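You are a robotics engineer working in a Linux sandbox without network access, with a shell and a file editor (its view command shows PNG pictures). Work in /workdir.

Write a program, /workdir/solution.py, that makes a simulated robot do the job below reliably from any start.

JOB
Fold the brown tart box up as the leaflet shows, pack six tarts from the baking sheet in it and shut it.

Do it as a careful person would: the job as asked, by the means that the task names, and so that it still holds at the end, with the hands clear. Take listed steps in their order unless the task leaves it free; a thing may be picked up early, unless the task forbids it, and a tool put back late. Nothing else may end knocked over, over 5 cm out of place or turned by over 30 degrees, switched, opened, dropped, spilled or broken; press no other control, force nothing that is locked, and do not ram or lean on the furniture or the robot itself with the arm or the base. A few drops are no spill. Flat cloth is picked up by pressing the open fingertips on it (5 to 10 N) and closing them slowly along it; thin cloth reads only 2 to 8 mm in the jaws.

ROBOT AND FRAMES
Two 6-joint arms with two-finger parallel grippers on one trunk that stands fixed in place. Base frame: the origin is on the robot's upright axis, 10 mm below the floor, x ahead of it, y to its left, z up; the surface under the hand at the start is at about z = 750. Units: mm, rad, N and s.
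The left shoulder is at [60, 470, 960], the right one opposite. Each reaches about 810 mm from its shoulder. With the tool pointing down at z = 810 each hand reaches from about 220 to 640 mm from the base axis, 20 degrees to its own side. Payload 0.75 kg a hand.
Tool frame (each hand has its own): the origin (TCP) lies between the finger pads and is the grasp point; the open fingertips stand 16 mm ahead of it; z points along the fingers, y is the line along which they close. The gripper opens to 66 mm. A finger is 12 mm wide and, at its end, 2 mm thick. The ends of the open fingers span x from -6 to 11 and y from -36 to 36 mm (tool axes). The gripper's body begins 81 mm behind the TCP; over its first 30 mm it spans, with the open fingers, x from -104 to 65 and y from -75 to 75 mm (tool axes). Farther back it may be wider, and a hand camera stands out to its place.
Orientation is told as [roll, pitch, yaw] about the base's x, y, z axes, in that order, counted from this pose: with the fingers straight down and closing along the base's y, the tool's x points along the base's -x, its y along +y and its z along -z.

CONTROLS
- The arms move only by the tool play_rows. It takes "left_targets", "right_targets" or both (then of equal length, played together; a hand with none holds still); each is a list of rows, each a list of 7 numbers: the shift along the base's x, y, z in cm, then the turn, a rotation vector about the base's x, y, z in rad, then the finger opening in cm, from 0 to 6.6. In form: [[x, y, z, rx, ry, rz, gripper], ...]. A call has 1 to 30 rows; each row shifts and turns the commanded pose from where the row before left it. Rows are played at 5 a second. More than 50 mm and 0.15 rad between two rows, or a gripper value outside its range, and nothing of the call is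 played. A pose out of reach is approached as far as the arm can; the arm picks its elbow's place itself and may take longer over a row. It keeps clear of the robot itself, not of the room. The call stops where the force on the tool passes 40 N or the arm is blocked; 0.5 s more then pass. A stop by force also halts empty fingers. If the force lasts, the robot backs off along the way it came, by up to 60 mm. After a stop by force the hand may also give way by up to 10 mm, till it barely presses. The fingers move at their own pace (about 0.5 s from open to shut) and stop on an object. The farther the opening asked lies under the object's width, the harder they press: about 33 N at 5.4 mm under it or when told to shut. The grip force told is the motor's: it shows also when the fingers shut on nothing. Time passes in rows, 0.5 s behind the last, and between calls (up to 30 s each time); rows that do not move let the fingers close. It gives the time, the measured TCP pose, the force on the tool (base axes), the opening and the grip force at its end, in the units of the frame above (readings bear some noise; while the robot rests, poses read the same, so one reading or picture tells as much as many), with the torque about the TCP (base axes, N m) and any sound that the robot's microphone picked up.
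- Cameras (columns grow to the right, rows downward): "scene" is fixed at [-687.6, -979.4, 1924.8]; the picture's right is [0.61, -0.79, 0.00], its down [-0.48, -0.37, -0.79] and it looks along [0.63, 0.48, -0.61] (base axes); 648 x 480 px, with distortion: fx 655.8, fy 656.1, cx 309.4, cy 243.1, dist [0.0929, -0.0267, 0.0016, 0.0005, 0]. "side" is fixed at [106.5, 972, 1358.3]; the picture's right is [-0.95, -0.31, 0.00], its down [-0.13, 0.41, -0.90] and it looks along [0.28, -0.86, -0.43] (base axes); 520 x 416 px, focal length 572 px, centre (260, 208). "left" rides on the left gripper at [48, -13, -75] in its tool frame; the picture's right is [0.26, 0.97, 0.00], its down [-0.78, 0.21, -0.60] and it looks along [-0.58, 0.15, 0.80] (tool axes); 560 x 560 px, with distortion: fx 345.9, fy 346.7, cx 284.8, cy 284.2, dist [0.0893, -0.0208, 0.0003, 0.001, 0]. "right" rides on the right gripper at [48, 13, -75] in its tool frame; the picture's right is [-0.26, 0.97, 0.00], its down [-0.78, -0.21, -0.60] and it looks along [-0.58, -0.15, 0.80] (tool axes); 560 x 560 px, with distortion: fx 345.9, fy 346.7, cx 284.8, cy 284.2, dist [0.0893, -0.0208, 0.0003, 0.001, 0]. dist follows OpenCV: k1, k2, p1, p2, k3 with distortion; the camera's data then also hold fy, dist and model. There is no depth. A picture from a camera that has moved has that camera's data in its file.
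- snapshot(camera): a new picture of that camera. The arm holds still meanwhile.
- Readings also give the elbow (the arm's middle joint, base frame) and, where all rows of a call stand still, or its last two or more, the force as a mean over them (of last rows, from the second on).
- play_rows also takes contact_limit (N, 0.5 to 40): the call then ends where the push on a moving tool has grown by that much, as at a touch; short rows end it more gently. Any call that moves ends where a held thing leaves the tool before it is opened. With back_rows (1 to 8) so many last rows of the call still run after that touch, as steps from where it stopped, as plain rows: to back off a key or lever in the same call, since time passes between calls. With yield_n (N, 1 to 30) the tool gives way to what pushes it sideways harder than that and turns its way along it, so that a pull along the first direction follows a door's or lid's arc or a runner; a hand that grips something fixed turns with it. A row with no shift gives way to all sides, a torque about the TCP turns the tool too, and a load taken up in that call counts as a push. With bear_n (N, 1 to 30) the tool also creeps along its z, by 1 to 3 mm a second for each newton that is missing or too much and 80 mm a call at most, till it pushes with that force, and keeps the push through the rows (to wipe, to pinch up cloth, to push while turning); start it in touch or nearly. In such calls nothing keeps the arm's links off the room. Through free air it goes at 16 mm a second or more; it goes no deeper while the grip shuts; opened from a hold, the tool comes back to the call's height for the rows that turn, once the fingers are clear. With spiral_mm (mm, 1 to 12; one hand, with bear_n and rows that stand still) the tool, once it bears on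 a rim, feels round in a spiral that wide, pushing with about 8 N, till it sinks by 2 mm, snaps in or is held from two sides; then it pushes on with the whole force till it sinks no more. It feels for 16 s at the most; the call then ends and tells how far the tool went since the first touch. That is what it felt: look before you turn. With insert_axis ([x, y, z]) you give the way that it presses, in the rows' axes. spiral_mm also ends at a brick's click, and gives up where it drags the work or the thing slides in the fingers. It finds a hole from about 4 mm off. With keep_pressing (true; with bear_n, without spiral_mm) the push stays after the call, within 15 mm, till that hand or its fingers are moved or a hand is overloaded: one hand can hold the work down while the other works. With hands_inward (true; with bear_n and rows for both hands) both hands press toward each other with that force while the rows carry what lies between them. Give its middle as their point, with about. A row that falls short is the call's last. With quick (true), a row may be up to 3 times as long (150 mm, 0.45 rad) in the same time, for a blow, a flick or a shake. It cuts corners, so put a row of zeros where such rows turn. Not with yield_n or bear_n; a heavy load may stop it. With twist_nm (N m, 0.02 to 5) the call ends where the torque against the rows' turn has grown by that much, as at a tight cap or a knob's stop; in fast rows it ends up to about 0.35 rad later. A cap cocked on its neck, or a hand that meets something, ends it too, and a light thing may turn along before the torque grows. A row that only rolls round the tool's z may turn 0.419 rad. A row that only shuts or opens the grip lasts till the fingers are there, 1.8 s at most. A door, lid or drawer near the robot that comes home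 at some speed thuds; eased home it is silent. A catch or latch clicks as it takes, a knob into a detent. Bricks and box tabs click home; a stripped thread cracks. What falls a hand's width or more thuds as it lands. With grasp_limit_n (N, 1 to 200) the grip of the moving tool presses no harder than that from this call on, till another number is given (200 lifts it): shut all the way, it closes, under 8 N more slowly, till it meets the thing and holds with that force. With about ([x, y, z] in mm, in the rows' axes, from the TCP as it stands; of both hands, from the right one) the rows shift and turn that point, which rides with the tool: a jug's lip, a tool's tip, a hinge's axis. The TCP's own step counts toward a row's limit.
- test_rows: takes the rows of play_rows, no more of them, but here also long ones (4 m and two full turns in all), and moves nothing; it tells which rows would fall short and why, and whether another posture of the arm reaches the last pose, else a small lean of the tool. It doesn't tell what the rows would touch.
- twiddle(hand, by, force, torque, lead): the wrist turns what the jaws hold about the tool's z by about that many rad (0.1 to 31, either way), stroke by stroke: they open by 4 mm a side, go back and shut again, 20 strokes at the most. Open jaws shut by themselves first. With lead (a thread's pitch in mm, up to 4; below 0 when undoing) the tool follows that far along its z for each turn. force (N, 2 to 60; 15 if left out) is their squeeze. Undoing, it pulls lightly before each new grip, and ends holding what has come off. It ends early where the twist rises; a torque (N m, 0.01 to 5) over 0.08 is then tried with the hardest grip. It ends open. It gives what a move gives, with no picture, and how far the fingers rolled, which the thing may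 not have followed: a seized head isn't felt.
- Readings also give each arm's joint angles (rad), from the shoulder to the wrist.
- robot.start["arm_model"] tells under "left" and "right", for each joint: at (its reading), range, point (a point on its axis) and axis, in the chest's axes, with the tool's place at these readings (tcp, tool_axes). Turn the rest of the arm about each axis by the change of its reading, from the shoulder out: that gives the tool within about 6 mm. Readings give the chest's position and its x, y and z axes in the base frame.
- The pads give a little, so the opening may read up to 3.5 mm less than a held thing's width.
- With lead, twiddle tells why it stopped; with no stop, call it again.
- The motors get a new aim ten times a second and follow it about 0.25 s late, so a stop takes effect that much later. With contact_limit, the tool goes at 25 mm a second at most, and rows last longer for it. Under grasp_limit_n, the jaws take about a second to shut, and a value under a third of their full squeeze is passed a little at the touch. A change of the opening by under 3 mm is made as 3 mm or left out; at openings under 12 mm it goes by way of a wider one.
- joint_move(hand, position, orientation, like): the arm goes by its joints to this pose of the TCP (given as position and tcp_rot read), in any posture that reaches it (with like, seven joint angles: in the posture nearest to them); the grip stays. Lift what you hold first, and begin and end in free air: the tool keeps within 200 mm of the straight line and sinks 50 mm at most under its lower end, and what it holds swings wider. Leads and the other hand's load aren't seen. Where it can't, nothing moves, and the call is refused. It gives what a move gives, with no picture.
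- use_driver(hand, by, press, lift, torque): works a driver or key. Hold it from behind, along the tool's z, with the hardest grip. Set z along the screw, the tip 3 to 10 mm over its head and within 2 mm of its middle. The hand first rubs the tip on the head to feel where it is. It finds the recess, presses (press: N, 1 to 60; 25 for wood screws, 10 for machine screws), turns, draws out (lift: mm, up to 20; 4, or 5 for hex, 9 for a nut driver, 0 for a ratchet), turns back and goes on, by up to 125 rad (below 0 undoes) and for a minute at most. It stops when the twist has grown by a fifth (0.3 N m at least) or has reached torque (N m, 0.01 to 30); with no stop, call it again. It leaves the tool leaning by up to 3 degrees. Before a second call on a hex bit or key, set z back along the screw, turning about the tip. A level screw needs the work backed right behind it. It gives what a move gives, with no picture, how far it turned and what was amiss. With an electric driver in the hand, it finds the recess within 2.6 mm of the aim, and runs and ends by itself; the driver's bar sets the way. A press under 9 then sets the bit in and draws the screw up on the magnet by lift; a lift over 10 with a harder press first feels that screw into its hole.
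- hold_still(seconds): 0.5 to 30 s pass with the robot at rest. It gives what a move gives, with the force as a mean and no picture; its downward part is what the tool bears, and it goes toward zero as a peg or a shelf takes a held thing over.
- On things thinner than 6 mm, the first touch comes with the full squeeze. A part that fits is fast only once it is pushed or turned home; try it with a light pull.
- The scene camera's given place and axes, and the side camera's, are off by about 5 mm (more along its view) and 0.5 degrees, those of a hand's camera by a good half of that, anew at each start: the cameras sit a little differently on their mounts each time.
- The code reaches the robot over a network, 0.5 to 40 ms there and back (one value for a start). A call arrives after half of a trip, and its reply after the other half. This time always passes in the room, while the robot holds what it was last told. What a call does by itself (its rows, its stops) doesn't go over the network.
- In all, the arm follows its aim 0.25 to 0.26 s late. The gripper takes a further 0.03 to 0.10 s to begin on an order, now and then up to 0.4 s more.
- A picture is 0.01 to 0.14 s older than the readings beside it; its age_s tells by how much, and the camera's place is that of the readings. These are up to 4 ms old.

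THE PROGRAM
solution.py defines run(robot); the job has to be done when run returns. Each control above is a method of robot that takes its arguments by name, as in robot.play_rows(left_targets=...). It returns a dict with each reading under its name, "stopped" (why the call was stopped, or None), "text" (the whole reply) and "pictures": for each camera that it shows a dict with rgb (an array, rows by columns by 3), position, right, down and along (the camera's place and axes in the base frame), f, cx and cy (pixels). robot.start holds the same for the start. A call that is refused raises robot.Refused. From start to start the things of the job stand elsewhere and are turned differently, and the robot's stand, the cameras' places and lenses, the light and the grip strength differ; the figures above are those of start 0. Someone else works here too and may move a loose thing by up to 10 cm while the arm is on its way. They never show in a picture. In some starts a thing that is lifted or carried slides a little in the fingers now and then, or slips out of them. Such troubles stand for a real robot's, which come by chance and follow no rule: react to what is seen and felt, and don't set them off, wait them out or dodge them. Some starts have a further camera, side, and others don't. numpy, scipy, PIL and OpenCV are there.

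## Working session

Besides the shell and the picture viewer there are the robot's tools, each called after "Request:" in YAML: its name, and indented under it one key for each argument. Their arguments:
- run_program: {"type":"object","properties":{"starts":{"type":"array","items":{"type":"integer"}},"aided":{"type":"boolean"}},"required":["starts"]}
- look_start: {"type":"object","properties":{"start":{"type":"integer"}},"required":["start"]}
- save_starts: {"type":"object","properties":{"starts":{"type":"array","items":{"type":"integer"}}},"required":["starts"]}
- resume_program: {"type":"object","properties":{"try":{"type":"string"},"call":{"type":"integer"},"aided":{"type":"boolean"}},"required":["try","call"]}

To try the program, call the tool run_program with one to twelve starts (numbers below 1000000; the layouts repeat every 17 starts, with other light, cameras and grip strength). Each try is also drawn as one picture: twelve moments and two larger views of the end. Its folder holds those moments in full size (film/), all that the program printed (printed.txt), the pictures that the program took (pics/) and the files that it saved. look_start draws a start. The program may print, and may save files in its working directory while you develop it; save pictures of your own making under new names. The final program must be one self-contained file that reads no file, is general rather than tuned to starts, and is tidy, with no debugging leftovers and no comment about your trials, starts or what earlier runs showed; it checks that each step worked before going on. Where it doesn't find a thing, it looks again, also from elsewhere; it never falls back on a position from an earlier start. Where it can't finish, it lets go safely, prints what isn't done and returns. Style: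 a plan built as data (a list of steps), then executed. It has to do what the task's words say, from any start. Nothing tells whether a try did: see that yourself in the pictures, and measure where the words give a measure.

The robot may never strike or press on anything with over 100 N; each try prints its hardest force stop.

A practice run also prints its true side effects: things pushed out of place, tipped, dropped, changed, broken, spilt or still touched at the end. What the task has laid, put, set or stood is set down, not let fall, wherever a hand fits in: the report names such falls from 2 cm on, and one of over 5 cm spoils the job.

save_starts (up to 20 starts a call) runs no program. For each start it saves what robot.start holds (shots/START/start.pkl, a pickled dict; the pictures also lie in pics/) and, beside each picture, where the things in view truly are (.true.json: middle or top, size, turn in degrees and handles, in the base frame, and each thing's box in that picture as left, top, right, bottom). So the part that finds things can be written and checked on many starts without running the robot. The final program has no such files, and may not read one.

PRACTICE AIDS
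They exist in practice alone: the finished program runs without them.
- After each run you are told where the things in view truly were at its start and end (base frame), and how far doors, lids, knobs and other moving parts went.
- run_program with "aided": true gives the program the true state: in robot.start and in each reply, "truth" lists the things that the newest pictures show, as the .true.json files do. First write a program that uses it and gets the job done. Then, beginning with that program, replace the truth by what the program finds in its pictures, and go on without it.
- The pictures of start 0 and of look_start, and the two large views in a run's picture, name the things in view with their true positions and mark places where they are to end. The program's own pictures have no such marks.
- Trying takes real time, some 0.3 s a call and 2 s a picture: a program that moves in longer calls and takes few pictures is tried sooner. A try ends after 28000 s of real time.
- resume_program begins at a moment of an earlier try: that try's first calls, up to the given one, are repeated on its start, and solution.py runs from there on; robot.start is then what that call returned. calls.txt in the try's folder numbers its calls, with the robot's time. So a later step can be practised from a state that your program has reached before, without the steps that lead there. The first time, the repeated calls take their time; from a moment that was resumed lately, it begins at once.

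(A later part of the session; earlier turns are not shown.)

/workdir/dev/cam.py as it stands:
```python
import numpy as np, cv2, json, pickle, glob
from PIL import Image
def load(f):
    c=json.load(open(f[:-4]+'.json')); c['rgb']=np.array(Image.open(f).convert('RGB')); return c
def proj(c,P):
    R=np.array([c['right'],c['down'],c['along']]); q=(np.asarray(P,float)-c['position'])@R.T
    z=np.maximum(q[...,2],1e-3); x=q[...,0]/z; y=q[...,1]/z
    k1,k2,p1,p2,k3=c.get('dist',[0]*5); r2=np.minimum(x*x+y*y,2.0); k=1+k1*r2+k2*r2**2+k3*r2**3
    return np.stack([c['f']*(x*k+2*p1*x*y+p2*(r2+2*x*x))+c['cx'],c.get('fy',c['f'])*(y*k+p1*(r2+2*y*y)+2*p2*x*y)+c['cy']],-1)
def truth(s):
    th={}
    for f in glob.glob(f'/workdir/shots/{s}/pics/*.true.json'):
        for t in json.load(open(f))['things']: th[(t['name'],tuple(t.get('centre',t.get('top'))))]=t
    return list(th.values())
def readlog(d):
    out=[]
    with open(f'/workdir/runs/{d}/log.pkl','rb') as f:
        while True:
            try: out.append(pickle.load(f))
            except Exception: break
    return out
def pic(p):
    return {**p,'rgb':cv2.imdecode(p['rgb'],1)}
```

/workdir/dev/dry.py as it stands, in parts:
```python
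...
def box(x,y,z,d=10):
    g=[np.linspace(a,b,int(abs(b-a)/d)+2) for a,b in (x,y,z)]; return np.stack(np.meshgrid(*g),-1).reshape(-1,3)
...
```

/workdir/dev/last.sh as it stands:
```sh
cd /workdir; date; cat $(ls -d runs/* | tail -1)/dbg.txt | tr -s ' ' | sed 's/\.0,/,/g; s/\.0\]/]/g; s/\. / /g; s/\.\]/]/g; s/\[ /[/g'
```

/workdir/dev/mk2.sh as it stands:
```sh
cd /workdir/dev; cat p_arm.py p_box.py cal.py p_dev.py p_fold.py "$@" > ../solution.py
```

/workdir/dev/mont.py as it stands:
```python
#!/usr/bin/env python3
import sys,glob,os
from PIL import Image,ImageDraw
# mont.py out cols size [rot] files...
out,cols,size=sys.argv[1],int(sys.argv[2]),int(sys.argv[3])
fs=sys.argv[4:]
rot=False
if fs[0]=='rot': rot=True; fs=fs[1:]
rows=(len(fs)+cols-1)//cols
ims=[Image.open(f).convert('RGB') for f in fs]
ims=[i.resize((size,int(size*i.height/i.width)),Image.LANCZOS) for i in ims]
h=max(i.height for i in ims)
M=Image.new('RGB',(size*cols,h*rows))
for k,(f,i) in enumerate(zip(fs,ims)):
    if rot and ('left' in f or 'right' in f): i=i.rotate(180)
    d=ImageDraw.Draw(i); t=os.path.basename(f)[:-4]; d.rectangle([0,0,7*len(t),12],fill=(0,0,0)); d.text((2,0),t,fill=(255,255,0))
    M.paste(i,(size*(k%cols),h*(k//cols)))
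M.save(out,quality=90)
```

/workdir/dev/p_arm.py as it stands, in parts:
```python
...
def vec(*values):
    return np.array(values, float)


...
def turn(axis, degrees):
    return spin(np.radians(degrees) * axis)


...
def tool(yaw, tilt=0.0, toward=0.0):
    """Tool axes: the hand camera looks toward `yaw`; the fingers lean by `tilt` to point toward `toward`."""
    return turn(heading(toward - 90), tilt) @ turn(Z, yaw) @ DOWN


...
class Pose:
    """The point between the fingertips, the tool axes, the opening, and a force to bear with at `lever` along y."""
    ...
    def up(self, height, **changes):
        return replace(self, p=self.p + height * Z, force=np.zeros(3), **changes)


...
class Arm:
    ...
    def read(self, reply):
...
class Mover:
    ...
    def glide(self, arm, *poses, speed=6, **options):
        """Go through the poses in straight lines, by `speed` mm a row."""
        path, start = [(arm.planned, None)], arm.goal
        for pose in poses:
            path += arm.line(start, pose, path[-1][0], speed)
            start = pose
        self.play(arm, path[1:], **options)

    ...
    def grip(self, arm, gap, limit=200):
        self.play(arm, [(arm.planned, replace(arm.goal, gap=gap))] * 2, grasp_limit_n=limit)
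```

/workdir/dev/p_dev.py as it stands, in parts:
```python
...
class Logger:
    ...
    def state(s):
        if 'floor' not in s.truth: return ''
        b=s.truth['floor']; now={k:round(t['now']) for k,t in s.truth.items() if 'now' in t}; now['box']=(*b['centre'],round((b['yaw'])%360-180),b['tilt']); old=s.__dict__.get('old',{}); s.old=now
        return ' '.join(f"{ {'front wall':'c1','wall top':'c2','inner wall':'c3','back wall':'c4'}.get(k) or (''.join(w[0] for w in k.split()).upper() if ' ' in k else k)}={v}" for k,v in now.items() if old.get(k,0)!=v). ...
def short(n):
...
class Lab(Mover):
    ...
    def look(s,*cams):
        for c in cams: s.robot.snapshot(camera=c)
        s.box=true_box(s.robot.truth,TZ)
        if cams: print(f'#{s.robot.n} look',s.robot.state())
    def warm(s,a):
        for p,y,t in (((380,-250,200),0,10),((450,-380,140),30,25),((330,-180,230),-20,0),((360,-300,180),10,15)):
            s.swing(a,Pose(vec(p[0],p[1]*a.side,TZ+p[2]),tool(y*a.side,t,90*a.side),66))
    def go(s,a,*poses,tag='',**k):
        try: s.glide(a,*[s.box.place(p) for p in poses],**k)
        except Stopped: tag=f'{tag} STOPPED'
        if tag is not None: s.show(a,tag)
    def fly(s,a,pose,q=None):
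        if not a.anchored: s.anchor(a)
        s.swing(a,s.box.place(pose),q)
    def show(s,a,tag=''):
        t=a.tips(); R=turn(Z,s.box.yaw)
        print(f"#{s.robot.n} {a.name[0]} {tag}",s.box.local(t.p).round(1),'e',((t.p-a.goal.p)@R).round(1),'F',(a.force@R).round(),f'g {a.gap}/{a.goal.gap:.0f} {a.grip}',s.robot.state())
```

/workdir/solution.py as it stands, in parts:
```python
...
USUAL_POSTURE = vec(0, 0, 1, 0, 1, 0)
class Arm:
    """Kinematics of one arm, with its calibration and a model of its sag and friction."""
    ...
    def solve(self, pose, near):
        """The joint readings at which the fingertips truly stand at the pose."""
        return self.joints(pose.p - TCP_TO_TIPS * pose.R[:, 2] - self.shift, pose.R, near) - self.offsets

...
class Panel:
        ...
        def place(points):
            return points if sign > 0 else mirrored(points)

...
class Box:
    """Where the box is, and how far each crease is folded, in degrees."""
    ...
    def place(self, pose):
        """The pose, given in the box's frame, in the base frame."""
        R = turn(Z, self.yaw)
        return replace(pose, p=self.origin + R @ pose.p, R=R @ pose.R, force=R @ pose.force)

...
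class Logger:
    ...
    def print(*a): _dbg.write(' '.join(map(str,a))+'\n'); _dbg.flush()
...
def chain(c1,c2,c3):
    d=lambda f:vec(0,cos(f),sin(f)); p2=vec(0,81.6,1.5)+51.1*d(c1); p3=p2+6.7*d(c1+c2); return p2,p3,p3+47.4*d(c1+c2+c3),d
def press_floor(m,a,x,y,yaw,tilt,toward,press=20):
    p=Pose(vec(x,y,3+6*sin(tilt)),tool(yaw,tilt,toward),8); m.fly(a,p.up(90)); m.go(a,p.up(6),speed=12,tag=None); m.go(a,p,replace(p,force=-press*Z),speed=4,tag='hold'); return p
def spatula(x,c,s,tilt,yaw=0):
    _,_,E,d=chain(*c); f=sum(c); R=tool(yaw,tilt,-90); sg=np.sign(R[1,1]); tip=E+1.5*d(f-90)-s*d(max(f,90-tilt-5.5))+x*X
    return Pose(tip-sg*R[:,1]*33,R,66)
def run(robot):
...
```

View /tmp/m.png

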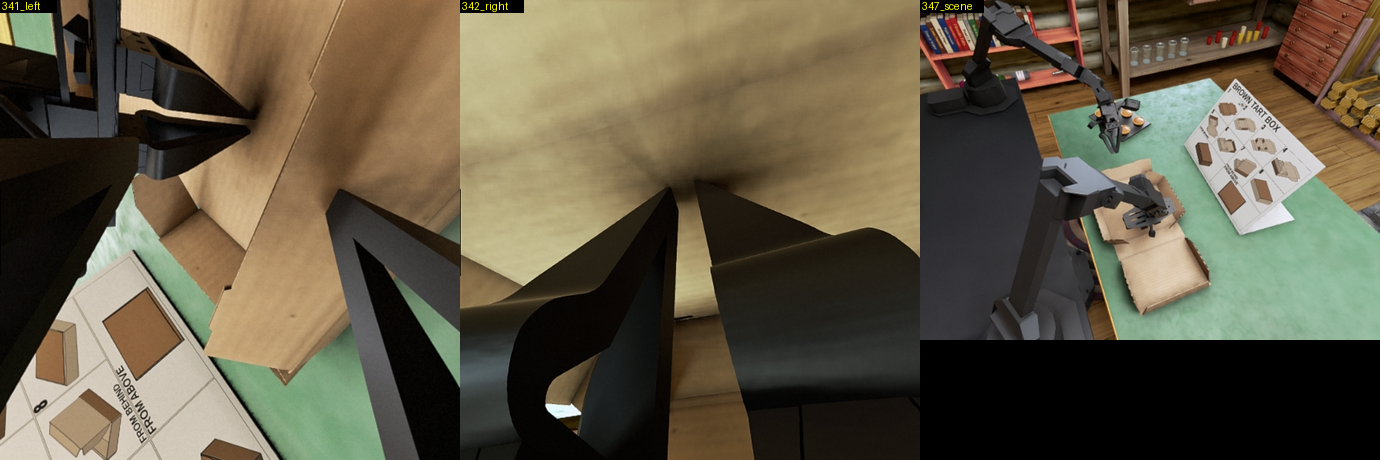

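```bash
cd /workdir/dev
python3 - <<'E'
s=open('y1.py').read()
s=s.replace("def spatula(x,c,s,tilt,yaw=0):","def spatula(x,c,s,tilt,gap=66,yaw=180):").replace("return Pose(tip-sg*R[:,1]*33,R,66)","return Pose(tip-sg*R[:,1]*gap/2,R,gap)")
s+='''
def straddle(x,c,s,gap,tilt=0,yaw=0):
    _,_,E,d=chain(*c); f=sum(c); R=tool(yaw,tilt,90); sg=np.sign(R[1,1]); tip=E+1.5*d(f-90)-s*d(f)+x*X
    if gap is None: gap=83.1-tip[1]-(52-tip[2])*.096+1
    return Pose(tip+sg*R[:,1]*gap/2,R,gap)
'''
open('y1.py','w').write(s)
E
cat > x6.py <<'E'
def run(robot):
    m=Lab(robot); m.warm(m.R); m.warm(m.L)
    m.fly(m.R,Pose(vec(0,0,150),tool(90),66)); m.look('right')
    h=press_floor(m,m.R,10,-45,90,25,90)
    a=m.L; x=-70; p=spatula(x,(0,18,-1),19,45)
    m.fly(a,replace(p,p=p.p+vec(0,25,70))); m.look('left'); m.go(a,replace(p,p=p.p+vec(0,25,0)),p,speed=6,tag='under')
    m.go(a,*[spatula(x,(c,30,8),19,45,g) for c,g in ((10,66),(20,66),(30,60),(40,48),(50,36),(60,24),(70,12),(80,4),(90,4))],speed=7,tag='90')
    for C in (((96,38,10),(98,50,12)),((98,62,14),(96,74,14)),((92,85,14),)):
        m.go(a,*[spatula(x,c,17,45,4) for c in C],speed=5,tag=str(C[-1]))
    m.look('left','right')
    m.go(m.R,h.up(0),h.up(130),speed=12,tag='off'); b=m.R; x=62
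    q=straddle(x,(88,85,14),14,66); m.fly(b,q.up(70)); m.look('right','left'); c=[m.box.angles[k] for k in ('front wall','wall top','inner wall')]
    m.go(b,straddle(x,c,14,66).up(5),straddle(x,(c[0],c[1],c[2]+15),14,60),speed=6,tag='on')
    g=a.goal; m.glide(a,replace(g,p=g.p+vec(0,80,30)),replace(g,p=g.p+vec(0,140,90),gap=66),speed=12); m.show(a,'away')
    for C in ((88,90,35),(89,90,50),(90,90,65),(90,90,78),(90,90,90)):
        m.go(b,straddle(x,C,14,None),speed=4,tag=str(C))
    m.grip(b,0); m.show(b,'pinch'); m.look('left','right'); m.grip(b,40); m.show(b,'open'); m.glide(b,b.goal.up(100),speed=15)
    m.look('left','right','scene')
E
sh mk2.sh y1.py x6.py; python3 dry.py 5 026_start5 18 2>&1 | tail -8
```

```text
    before, q = q, self.solve(pose, q)
                   ~~~~~~~~~~^^^^^^^^^
  File "/workdir/solution.py", line 130, in solve
    return self.joints(pose.p - TCP_TO_TIPS * pose.R[:, 2] - self.shift, pose.R, near) - self.offsets
           ~~~~~~~~~~~^^^^^^^^^^^^^^^^^^^^^^^^^^^^^^^^^^^^^^^^^^^^^^^^^^^^^^^^^^^^^^^^
  File "/workdir/solution.py", line 125, in joints
    raise Unreachable
<run_path>.Unreachable
```

```bash
cd /workdir/dev && python3 dry.py 5 026_start5 18 2>&1 | grep -A1 'in run\|^call'; grep -v TEXT /tmp/dry/dbg.txt | tail -3
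```

```text
call 16 slab 94 pitch 0.01
Traceback (most recent call last):
--
  File "/workdir/solution.py", line 524, in run
    m.go(b,straddle(x,c,14,66).up(5),straddle(x,(c[0],c[1],c[2]+15),14,60),speed=6,tag='on')
#25 look 
#26 r off [ 10.2 -45.  135.9] e [ 0.2 -0.   0.4] F [1. 0. 0.] g 8.0/8 0.1 
#29 look 
```

```bash
cd /workdir/dev && python3 -c "
import runpy;globals().update(runpy.run_path('/workdir/solution.py'))
a=Arm('left');b=Box(vec(394,-189,739),0)
for yaw in (0,180):
  for c,g in (((0,18,0),66),((50,30,8),36),((90,30,8),4),((92,85,14),4)): print(yaw,a.solve(b.place(spatula(-70,c,19,45,g,yaw)),USUAL_POSTURE))
"
```

```text
0 [ 0.94  0.74  1.67  1.45  0.43 -0.35]
0 [0.99 0.69 1.51 1.03 0.47 0.15]
0 [1.04 0.81 1.28 0.86 0.5  0.38]
0 [1.05 0.92 1.19 0.87 0.48 0.38]
180 [ 0.94  0.74  1.67 -1.69 -0.43 -0.35]
180 [ 0.99  0.69  1.51  1.03  0.47 -2.99]
180 [ 1.04  0.81  1.28  0.86  0.5  -2.76]
180 [ 1.05  0.92  1.19  0.87  0.48 -2.76]
```

```bash
cd /workdir/dev && python3 - <<'E'
s=open('y1.py').read()
s=s.replace("gap=66,yaw=180):","gap=66,yaw=0):").replace("R=tool(yaw,tilt,-90);","R=turn(Z,25*np.clip((c[0]-35)/45,0,1))@tool(yaw,tilt,-90);")
open('y1.py','w').write(s)
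E
sed -i "s/c=\[m.box.angles\[k\] for k in ('front wall','wall top','inner wall')\]/c=[m.box.angles[k] for k in ('front wall','wall top','inner wall')]; c=c if sum(c)>30 else (88,85,14)/" x6.py; sh mk2.sh y1.py x6.py; python3 dry.py 5 026_start5 18 2>&1 | tail -8
```

```text
call 32 slab 75 pitch 0.1
call 33 slab 75 pitch 0.1
call 34 slab 75 pitch 0.1
call 35 slab 75 pitch 0.1
call 36 slab 75 pitch 0.1
call 39 slab 75 pitch 0.1
call 40 slab 75 pitch 0.1
ok 43 calls 72 s
```

Request:
resume_program:
  try: "026_start5"
  call: 278
  aided: true

```text
start 5: the program ran to its end; ended at 703 s after 44 calls; force stops 0; side effects: none; picture: runs/027_start5/film.png
truly, at the start (base frame, mm): brown tart box middle [398.0, -130.0, 742.0], turned -178.0 degrees; tart middle [463.0, 313.0, 754.0], turned 78.0 degrees; brown tart box inside top [398.0, -132.0, 743.0], turned -178.0 degrees; tart middle [568.0, 272.0, 754.0], turned 41.0 degrees; tart middle [594.0, 202.0, 754.0], turned -33.0 degrees; tart middle [543.0, 341.0, 754.0], turned 115.0 degrees; tart middle [515.0, 173.0, 754.0], turned -70.0 degrees; tart middle [489.0, 243.0, 754.0], turned 4.0 degrees; brown tart box front wall middle [395.0, -23.0, 742.0], turned to -0.0 degrees (shut 90.0, open 0.0); brown tart box wall top middle [394.0, 6.0, 742.0], turned to -0.0 degrees (shut 90.0, open 0.0); brown tart box inner wall middle [393.0, 34.0, 742.0], turned to -0.0 degrees (shut 90.0, open 0.0); brown tart box right front ear middle [263.0, -27.0, 742.0], turned to -0.0 degrees (shut 90.0, open 0.0); brown tart box right side middle [266.0, -134.0, 742.0], turned to 0.0 degrees (shut 90.0, open 0.0); baking sheet middle [529.0, 257.0, 745.0], turned 20.0 degrees; brown tart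 box left front ear middle [527.0, -19.0, 742.0], turned to -0.0 degrees (shut 90.0, open 0.0); brown tart box left side middle [530.0, -126.0, 742.0], turned to 0.0 degrees (shut 90.0, open 0.0)
truly, at the end (base frame, mm): brown tart box middle [395.0, -283.0, 742.0], turned -172.0 degrees; tart middle [463.0, 313.0, 754.0], turned 78.0 degrees; brown tart box inside top [395.0, -285.0, 743.0], turned -172.0 degrees; tart middle [568.0, 272.0, 754.0], turned 41.0 degrees; tart middle [594.0, 202.0, 754.0], turned -33.0 degrees; tart middle [543.0, 341.0, 754.0], turned 115.0 degrees; tart middle [515.0, 173.0, 754.0], turned -70.0 degrees; tart middle [489.0, 243.0, 754.0], turned 4.0 degrees; brown tart box inner wall middle [376.0, -140.0, 796.0], turned to 11.9 degrees (shut 90.0, open 0.0); brown tart box left front ear middle [492.0, -189.0, 780.0], turned to 86.7 degrees (shut 90.0, open 0.0); brown tart box wall top middle [379.0, -159.0, 774.0], turned to 2.7 degrees (shut 90.0, open 0.0); brown tart box front wall middle [382.0, -182.0, 757.0], turned to 36.3 degrees (shut 90.0, open 0.0); brown tart box left side middle [521.0, -266.0, 758.0], turned to 38.6 degrees (shut 90.0, open 0.0); brown tart box right front ear middle [278.0, -218.0, 780.0], turned to 87.0 degrees (shut 90.0, open 0.0); brown tart box left back ear middle [517.0, -359.0, 777.0], turned to 61.6 degrees (shut 90.0, open 0.0); brown tart box right side middle [270.0, -300.0, 758.0], turned to 39.1 degrees (shut 90.0, open 0.0)
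truly, parts that move: brown tart box front wall turns from 90 (shut) to 0 (open) degrees: -0 at the start, -0 to 134.7 on the way, 36.3 at the end; brown tart box wall top turns from 90 (shut) to 0 (open) degrees: -0 at the start, -20.6 to 23.7 on the way, 2.7 at the end; brown tart box inner wall turns from 90 (shut) to 0 (open) degrees: -0 at the start, -72.9 to 52.1 on the way, 11.9 at the end; brown tart box right front ear turns from 90 (shut) to 0 (open) degrees: -0 at the start, -0 to 160.1 on the way, 87 at the end; brown tart box right side turns from 90 (shut) to 0 (open) degrees: 0 at the start, 0 to 57.7 on the way, 39.1 at the end; brown tart box left front ear turns from 90 (shut) to 0 (open) degrees: -0 at the start, -0 to 141.8 on the way, 86.7 at the end; brown tart box left side turns from 90 (shut) to 0 (open) degrees: 0 at the start, 0 to 83.7 on the way, 38.6 at the end; brown tart box right back ear turns from 90 (shut) to 0 (open) degrees: 61.4 at the start, 60.9 to 61.4 on the way, 60.9 at the end
```

```bash
sh /workdir/dev/last.sh | grep -v 'look $'; cd /workdir/runs/027_start5/pics; python3 /workdir/dev/mont.py /tmp/m.png 4 360 $(ls *.png | tail -9 | head -8)
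```

```text
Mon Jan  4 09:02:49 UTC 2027
#12 look FS=66 FBE=62 FFE=59 c2=18 c3=-1 FW=91 NBE=61 NS=58 NFE=69 flap=90 NW=79 box=(394, -189, 742, 0, 0)
#15 r hold [9 -46.4 6 ] e [-1 -1.4 0.5] F [-4 -0 29] g 6.9/8 0.1 box=(395, -189, 742, 0, 0)
#18 l under [-70.2 146.9 27.3] e [-0.2 0.1 0 ] F [-5 7 4] g 65.9/66 0.1 c3=0
#19 l 90 [-64.6 61.7 91.1] e [4.8 1 7.9] F [-7 22 12] g 10.7/4 31.8 c1=119 c2=-16 c3=-32 NS=52 NFE=160 box=(395, -191, 742, 1, 0)
#20 l (98, 50, 12) [-65.4 36.5 86.9] e [4 -3 18] F [-8 26 18] g 12.0/4 33.0 c1=128 c2=-3 c3=-48 NS=39 NFE=157 box=(397, -198, 742, 4, 0)
#21 l (96, 74, 14) [-65.1 30.3 83.6] e [4.3 -7.6 29.3] F [-9 19 22] g 12.8/4 33.1 c1=132 c2=4 c3=-58 NS=30 NFE=149 box=(397, -200, 742, 4, 0)
#22 l (92, 85, 14) [-65.3 31.3 81.3] e [4.1 -10.4 31.3] F [-2 4 18] g 12.6/4 32.7 FS=23 c1=135 c2=-2 NS=23 NFE=146 box=(398, -200, 742, 5, 0)
#25 r off [11.9 -46.6 136 ] e [1.9 -1.6 0.5] F [-0 -1 -5] g 7.1/8 0.1 c1=134 c2=-21 c3=-72 NS=19 NFE=142 box=(404, -214, 742, 9, 0)
#28 look FS=19 FFE=142 c2=-20
#29 r on [61.7 91.2 69.7] e [-0.3 -2 -1.7] F [13 8 -4] g 60.3/60 0.1 c3=-73
#30 l away [-43.9 217.5 136.4] e [1.2 1 -3.6] F [3 -8 -6] g 65.9/66 0.0 FS=38 FFE=87 c1=66 c2=1 c3=-34 NS=39 NFE=88 box=(360, -222, 742, -11, 0)
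#31 r (88, 90, 35) [62.1 69.3 40 ] e [0.1 4.1 4.1] F [2 4 6] g 33.6/35 1.0 c1=39 c2=12 c3=3 NFE=87 box=(373, -272, 742, -4, 0)
#32 r (89, 90, 50) [61.4 70.8 31.4] e [-0.6 3.6 2.9] F [-9 -4 6] g 28.3/29 0.3 c1=29 c3=18 box=(375, -276, 742, -2, 0)
#33 r (90, 90, 65) [64.1 72.8 26 ] e [2.1 2.4 3 ] F [-3 -2 5] g 20.4/22 2.4 FS=39 c1=22 c2=14 c3=32 box=(380, -274, 742, -1, 0)
#34 r (90, 90, 78) [64.4 73.6 22.8] e [2.4 -0.2 2.6] F [-9 -6 6] g 14.1/15 2.9 c1=19 c2=16 c3=39 box=(382, -273, 742, 0, 0)
#35 TEXT stopped in row 1 (right hand): the held thing left the tool; the commanded pose is now the measured one
#36 r (90, 90, 90) [63.4 77.1 20.1] e [1.4 -0.1 0.9] F [2 1 6] g 7.8/8 2.7 c1=17 c2=20 c3=44 box=(392, -272, 742, 6, 0)
#37 r pinch [61.6 76.4 18.9] e [-0.4 -0.8 -0.3] F [1 1 6] g 2.3/0 33.2 c1=15 c2=24 c3=52 box=(397, -274, 742, 8, 0)
#40 r open [74.6 138.1 18.1] e [-1.3 1.4 -1.1] F [1 1 5] g 40.5/40 0.4 c1=18 c2=8 c3=24 box=(396, -283, 742, 7, 0)
#44 look c1=36 c2=3 c3=12 box=(395, -283, 742, 8, 0)
```

View /tmp/m.png

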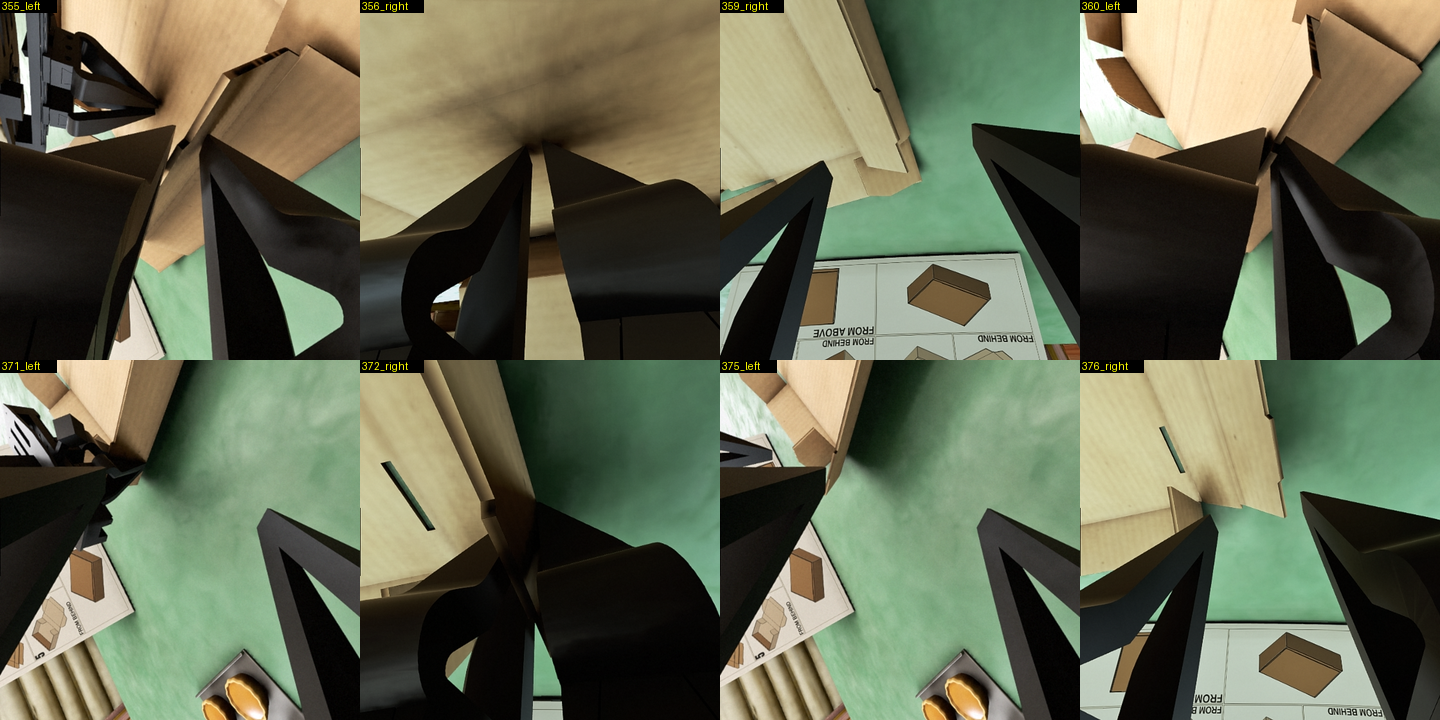

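```bash
cd /workdir/dev && python3 - <<'E'
s=open('x6.py').read()
a=s.index("    m.go(a,*[spatula(x,(c,30,8)"); b=s.index("    m.look('left','right')\n    m.go(m.R")
s=s[:a]+'''    m.go(a,*[spatula(x,(c,32,8),s,45,g) for c,s,g in ((10,18,66),(20,17,66),(30,16,60),(40,15,52),(50,14,45))],speed=7,tag='50')
    for C in (((58,37,10),(65,42,13)),((72,48,14),(78,55,14)),((84,62,14),(88,70,14)),((92,85,14),)):
        m.go(a,*[spatula(x,c,14,45,45) for c in C],speed=5,tag=str(C[-1]))
'''+s[b:]
open('x6.py','w').write(s)
E
sh mk2.sh y1.py x6.py; python3 dry.py 5 026_start5 18 2>&1 | grep -v pitch | tail -8
```

```text
call 30 hands 21 mm apart
ok 44 calls 71 s
```

Request:
resume_program:
  try: "026_start5"
  call: 278
  aided: true

```text
start 5: the program ran to its end; ended at 699 s after 44 calls; force stops 0; side effects: none; picture: runs/028_start5/film.png
truly, at the start (base frame, mm): brown tart box middle [398.0, -130.0, 742.0], turned -178.0 degrees; tart middle [463.0, 313.0, 754.0], turned 78.0 degrees; brown tart box inside top [398.0, -132.0, 743.0], turned -178.0 degrees; tart middle [568.0, 272.0, 754.0], turned 41.0 degrees; tart middle [594.0, 202.0, 754.0], turned -33.0 degrees; tart middle [543.0, 341.0, 754.0], turned 115.0 degrees; tart middle [515.0, 173.0, 754.0], turned -70.0 degrees; tart middle [489.0, 243.0, 754.0], turned 4.0 degrees; brown tart box front wall middle [395.0, -23.0, 742.0], turned to -0.0 degrees (shut 90.0, open 0.0); brown tart box wall top middle [394.0, 6.0, 742.0], turned to -0.0 degrees (shut 90.0, open 0.0); brown tart box inner wall middle [393.0, 34.0, 742.0], turned to -0.0 degrees (shut 90.0, open 0.0); brown tart box right front ear middle [263.0, -27.0, 742.0], turned to -0.0 degrees (shut 90.0, open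 0.0); brown tart box right side middle [266.0, -134.0, 742.0], turned to 0.0 degrees (shut 90.0, open 0.0); baking sheet middle [529.0, 257.0, 745.0], turned 20.0 degrees; brown tart box left front ear middle [527.0, -19.0, 742.0], turned to -0.0 degrees (shut 90.0, open 0.0); brown tart box left side middle [530.0, -126.0, 742.0], turned to 0.0 degrees (shut 90.0, open 0.0)
truly, at the end (base frame, mm): brown tart box middle [389.0, -212.0, 742.0], turned 175.0 degrees; tart middle [463.0, 313.0, 754.0], turned 78.0 degrees; brown tart box inside top [389.0, -214.0, 743.0], turned 175.0 degrees; tart middle [568.0, 272.0, 754.0], turned 41.0 degrees; tart middle [594.0, 202.0, 754.0], turned -33.0 degrees; tart middle [543.0, 341.0, 754.0], turned 115.0 degrees; tart middle [515.0, 173.0, 754.0], turned -70.0 degrees; tart middle [489.0, 243.0, 754.0], turned 4.0 degrees; brown tart box inner wall middle [396.0, -126.0, 820.0], turned to 1.2 degrees (shut 90.0, open 0.0); brown tart box wall top middle [397.0, -117.0, 794.0], turned to 36.0 degrees (shut 90.0, open 0.0); brown tart box left front ear middle [495.0, -144.0, 780.0], turned to 93.0 degrees (shut 90.0, open 0.0); brown tart box front wall middle [396.0, -123.0, 766.0], turned to 72.4 degrees (shut 90.0, open 0.0); brown tart box left side middle [511.0, -222.0, 761.0], turned to 50.5 degrees (shut 90.0, open 0.0); brown tart box right front ear middle [296.0, -127.0, 780.0], turned to 93.1 degrees (shut 90.0, open 0.0); brown tart box left back ear middle [484.0, -312.0, 777.0], turned to 61.9 degrees (shut 90.0, open 0.0); brown tart box right side middle [267.0, -202.0, 762.0], turned to 51.5 degrees (shut 90.0, open 0.0)
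truly, parts that move: brown tart box front wall turns from 90 (shut) to 0 (open) degrees: -0 at the start, -0 to 127.8 on the way, 72.4 at the end; brown tart box wall top turns from 90 (shut) to 0 (open) degrees: -0 at the start, -0 to 65.8 on the way, 36 at the end; brown tart box inner wall turns from 90 (shut) to 0 (open) degrees: -0 at the start, -1 to 10.7 on the way, 1.2 at the end; brown tart box right front ear turns from 90 (shut) to 0 (open) degrees: -0 at the start, -0 to 157 on the way, 93.1 at the end; brown tart box right side turns from 90 (shut) to 0 (open) degrees: 0 at the start, 0 to 63.7 on the way, 51.5 at the end; brown tart box left front ear turns from 90 (shut) to 0 (open) degrees: -0 at the start, -0 to 156.9 on the way, 93 at the end; brown tart box left side turns from 90 (shut) to 0 (open) degrees: 0 at the start, 0 to 65.7 on the way, 50.5 at the end; brown tart box left back ear turns from 90 (shut) to 0 (open) degrees: 62.2 at the start, 61.9 to 62.2 on the way, 61.9 at the end
```

```bash
sh /workdir/dev/last.sh | grep -v 'look $'; cd /workdir/runs/028_start5/pics; python3 /workdir/dev/mont.py /tmp/m.png 4 360 $(ls *.png | tail -9 | head -8)
```

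```text
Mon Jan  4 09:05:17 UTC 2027
#12 look FS=66 FBE=62 FFE=59 c3=-1 FW=91 NFE=69 NBE=61 NS=58 flap=90 NW=79 box=(394, -189, 742, 0, 0)
#15 r hold [9.2 -46.7 6 ] e [-0.8 -1.7 0.5] F [-6 0 26] g 6.9/8 0.2 box=(395, -189, 742, 0, 0)
#17 look c2=18
#18 l under [-69.9 147.7 27.4] e [0.1 0.9 0.2] F [-5 7 4] g 65.9/66 0.1 
#19 l 50 [-66.5 103.3 90.9] e [1.2 2.2 -5.7] F [-0 2 -4] g 45.4/45 0.6 FS=62 c1=46 c3=7 c2=36
#20 l (65, 42, 13) [-57.3 72.2 101.5] e [8.2 1.7 1.7] F [-5 10 4] g 45.1/45 0.5 FS=58 c1=71 NFE=79 c2=35
#21 l (78, 55, 14) [-54.8 46.3 97.8] e [8.7 0.4 6.1] F [-3 12 5] g 44.7/45 0.0 c1=91 NFE=104 c2=34
#22 l (88, 70, 14) [-54.7 27.5 87.1] e [8.6 -2.4 10 ] F [-4 12 8] g 44.5/45 0.1 c1=104 c3=9 NFE=131 NS=63 c2=40
#23 l (92, 85, 14) [-54.5 20.6 78.1] e [8.8 -5 14.2] F [-3 10 9] g 44.3/45 0.1 c1=107 c3=11 NFE=146 NS=64 c2=51
#26 r off [10.7 -47 135.7] e [0.7 -2 0.1] F [-0 0 -5] g 7.1/8 0.0 c1=108 NFE=145 NS=62
#29 look FS=62 FFE=145
#30 r on [62.5 54.9 55 ] e [0.5 -1.2 3.9] F [-1 0 8] g 60.1/60 0.1 FFE=151 c1=109 NFE=151 c2=57
#31 l away [-61.7 165.4 150.7] e [1.6 -0.2 -3.2] F [4 -9 -3] g 65.9/66 0.1 FS=61 FFE=153 c1=110 c3=10 NFE=153 c2=59 box=(391, -181, 742, -4, 0)
#32 r (88, 90, 35) [69.7 65.1 49 ] e [7.7 -0.2 13.1] F [-11 -11 16] g 34.6/35 0.5 FS=57 FFE=154 c1=112 c3=9 NFE=154 c2=63 box=(399, -165, 742, -4, 0)
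#33 r (89, 90, 50) [70.4 67 48.7] e [8.4 -0.3 20.2] F [-9 -11 22] g 29.2/29 0.2 FS=55 FFE=153 c1=114 c3=8 NFE=153 box=(400, -165, 742, -4, 0)
#34 r (90, 90, 65) [73 72.1 48.3] e [11 1.8 25.4] F [-14 -14 24] g 22.5/22 0.7 FS=52 c1=116 NFE=154 box=(402, -161, 742, -4, 0)
#35 r (90, 90, 78) [73.4 74.4 47.1] e [11.4 0.6 26.9] F [-14 -15 28] g 15.3/15 3.3 FS=50 FFE=155 c1=118 c3=7 NFE=156 c2=64
#36 r (90, 90, 90) [74.8 75.3 45.5] e [12.8 -1.9 26.3] F [-13 -15 26] g 8.8/8 6.6 FS=45 FFE=157 c1=121 c3=4 NFE=157 c2=66 box=(403, -160, 742, -4, 0)
#37 r pinch [75.4 76.8 45.7] e [13.4 -0.4 26.5] F [-9 -11 26] g 0.0/0 26.0 FS=42 FFE=155 c1=124 c3=1 NFE=155 c2=44 box=(404, -160, 742, -4, 0)
#40 r open [57.8 61.8 44.7] e [8.3 10 25.5] F [-4 -4 21] g 40.1/40 0.1 FS=38 FFE=154 c1=128 NFE=154 box=(400, -169, 742, -4, 0)
#44 look FS=50 FFE=93 c1=72 NFE=93 NS=52 c2=36 box=(389, -212, 742, -5, 0)
```

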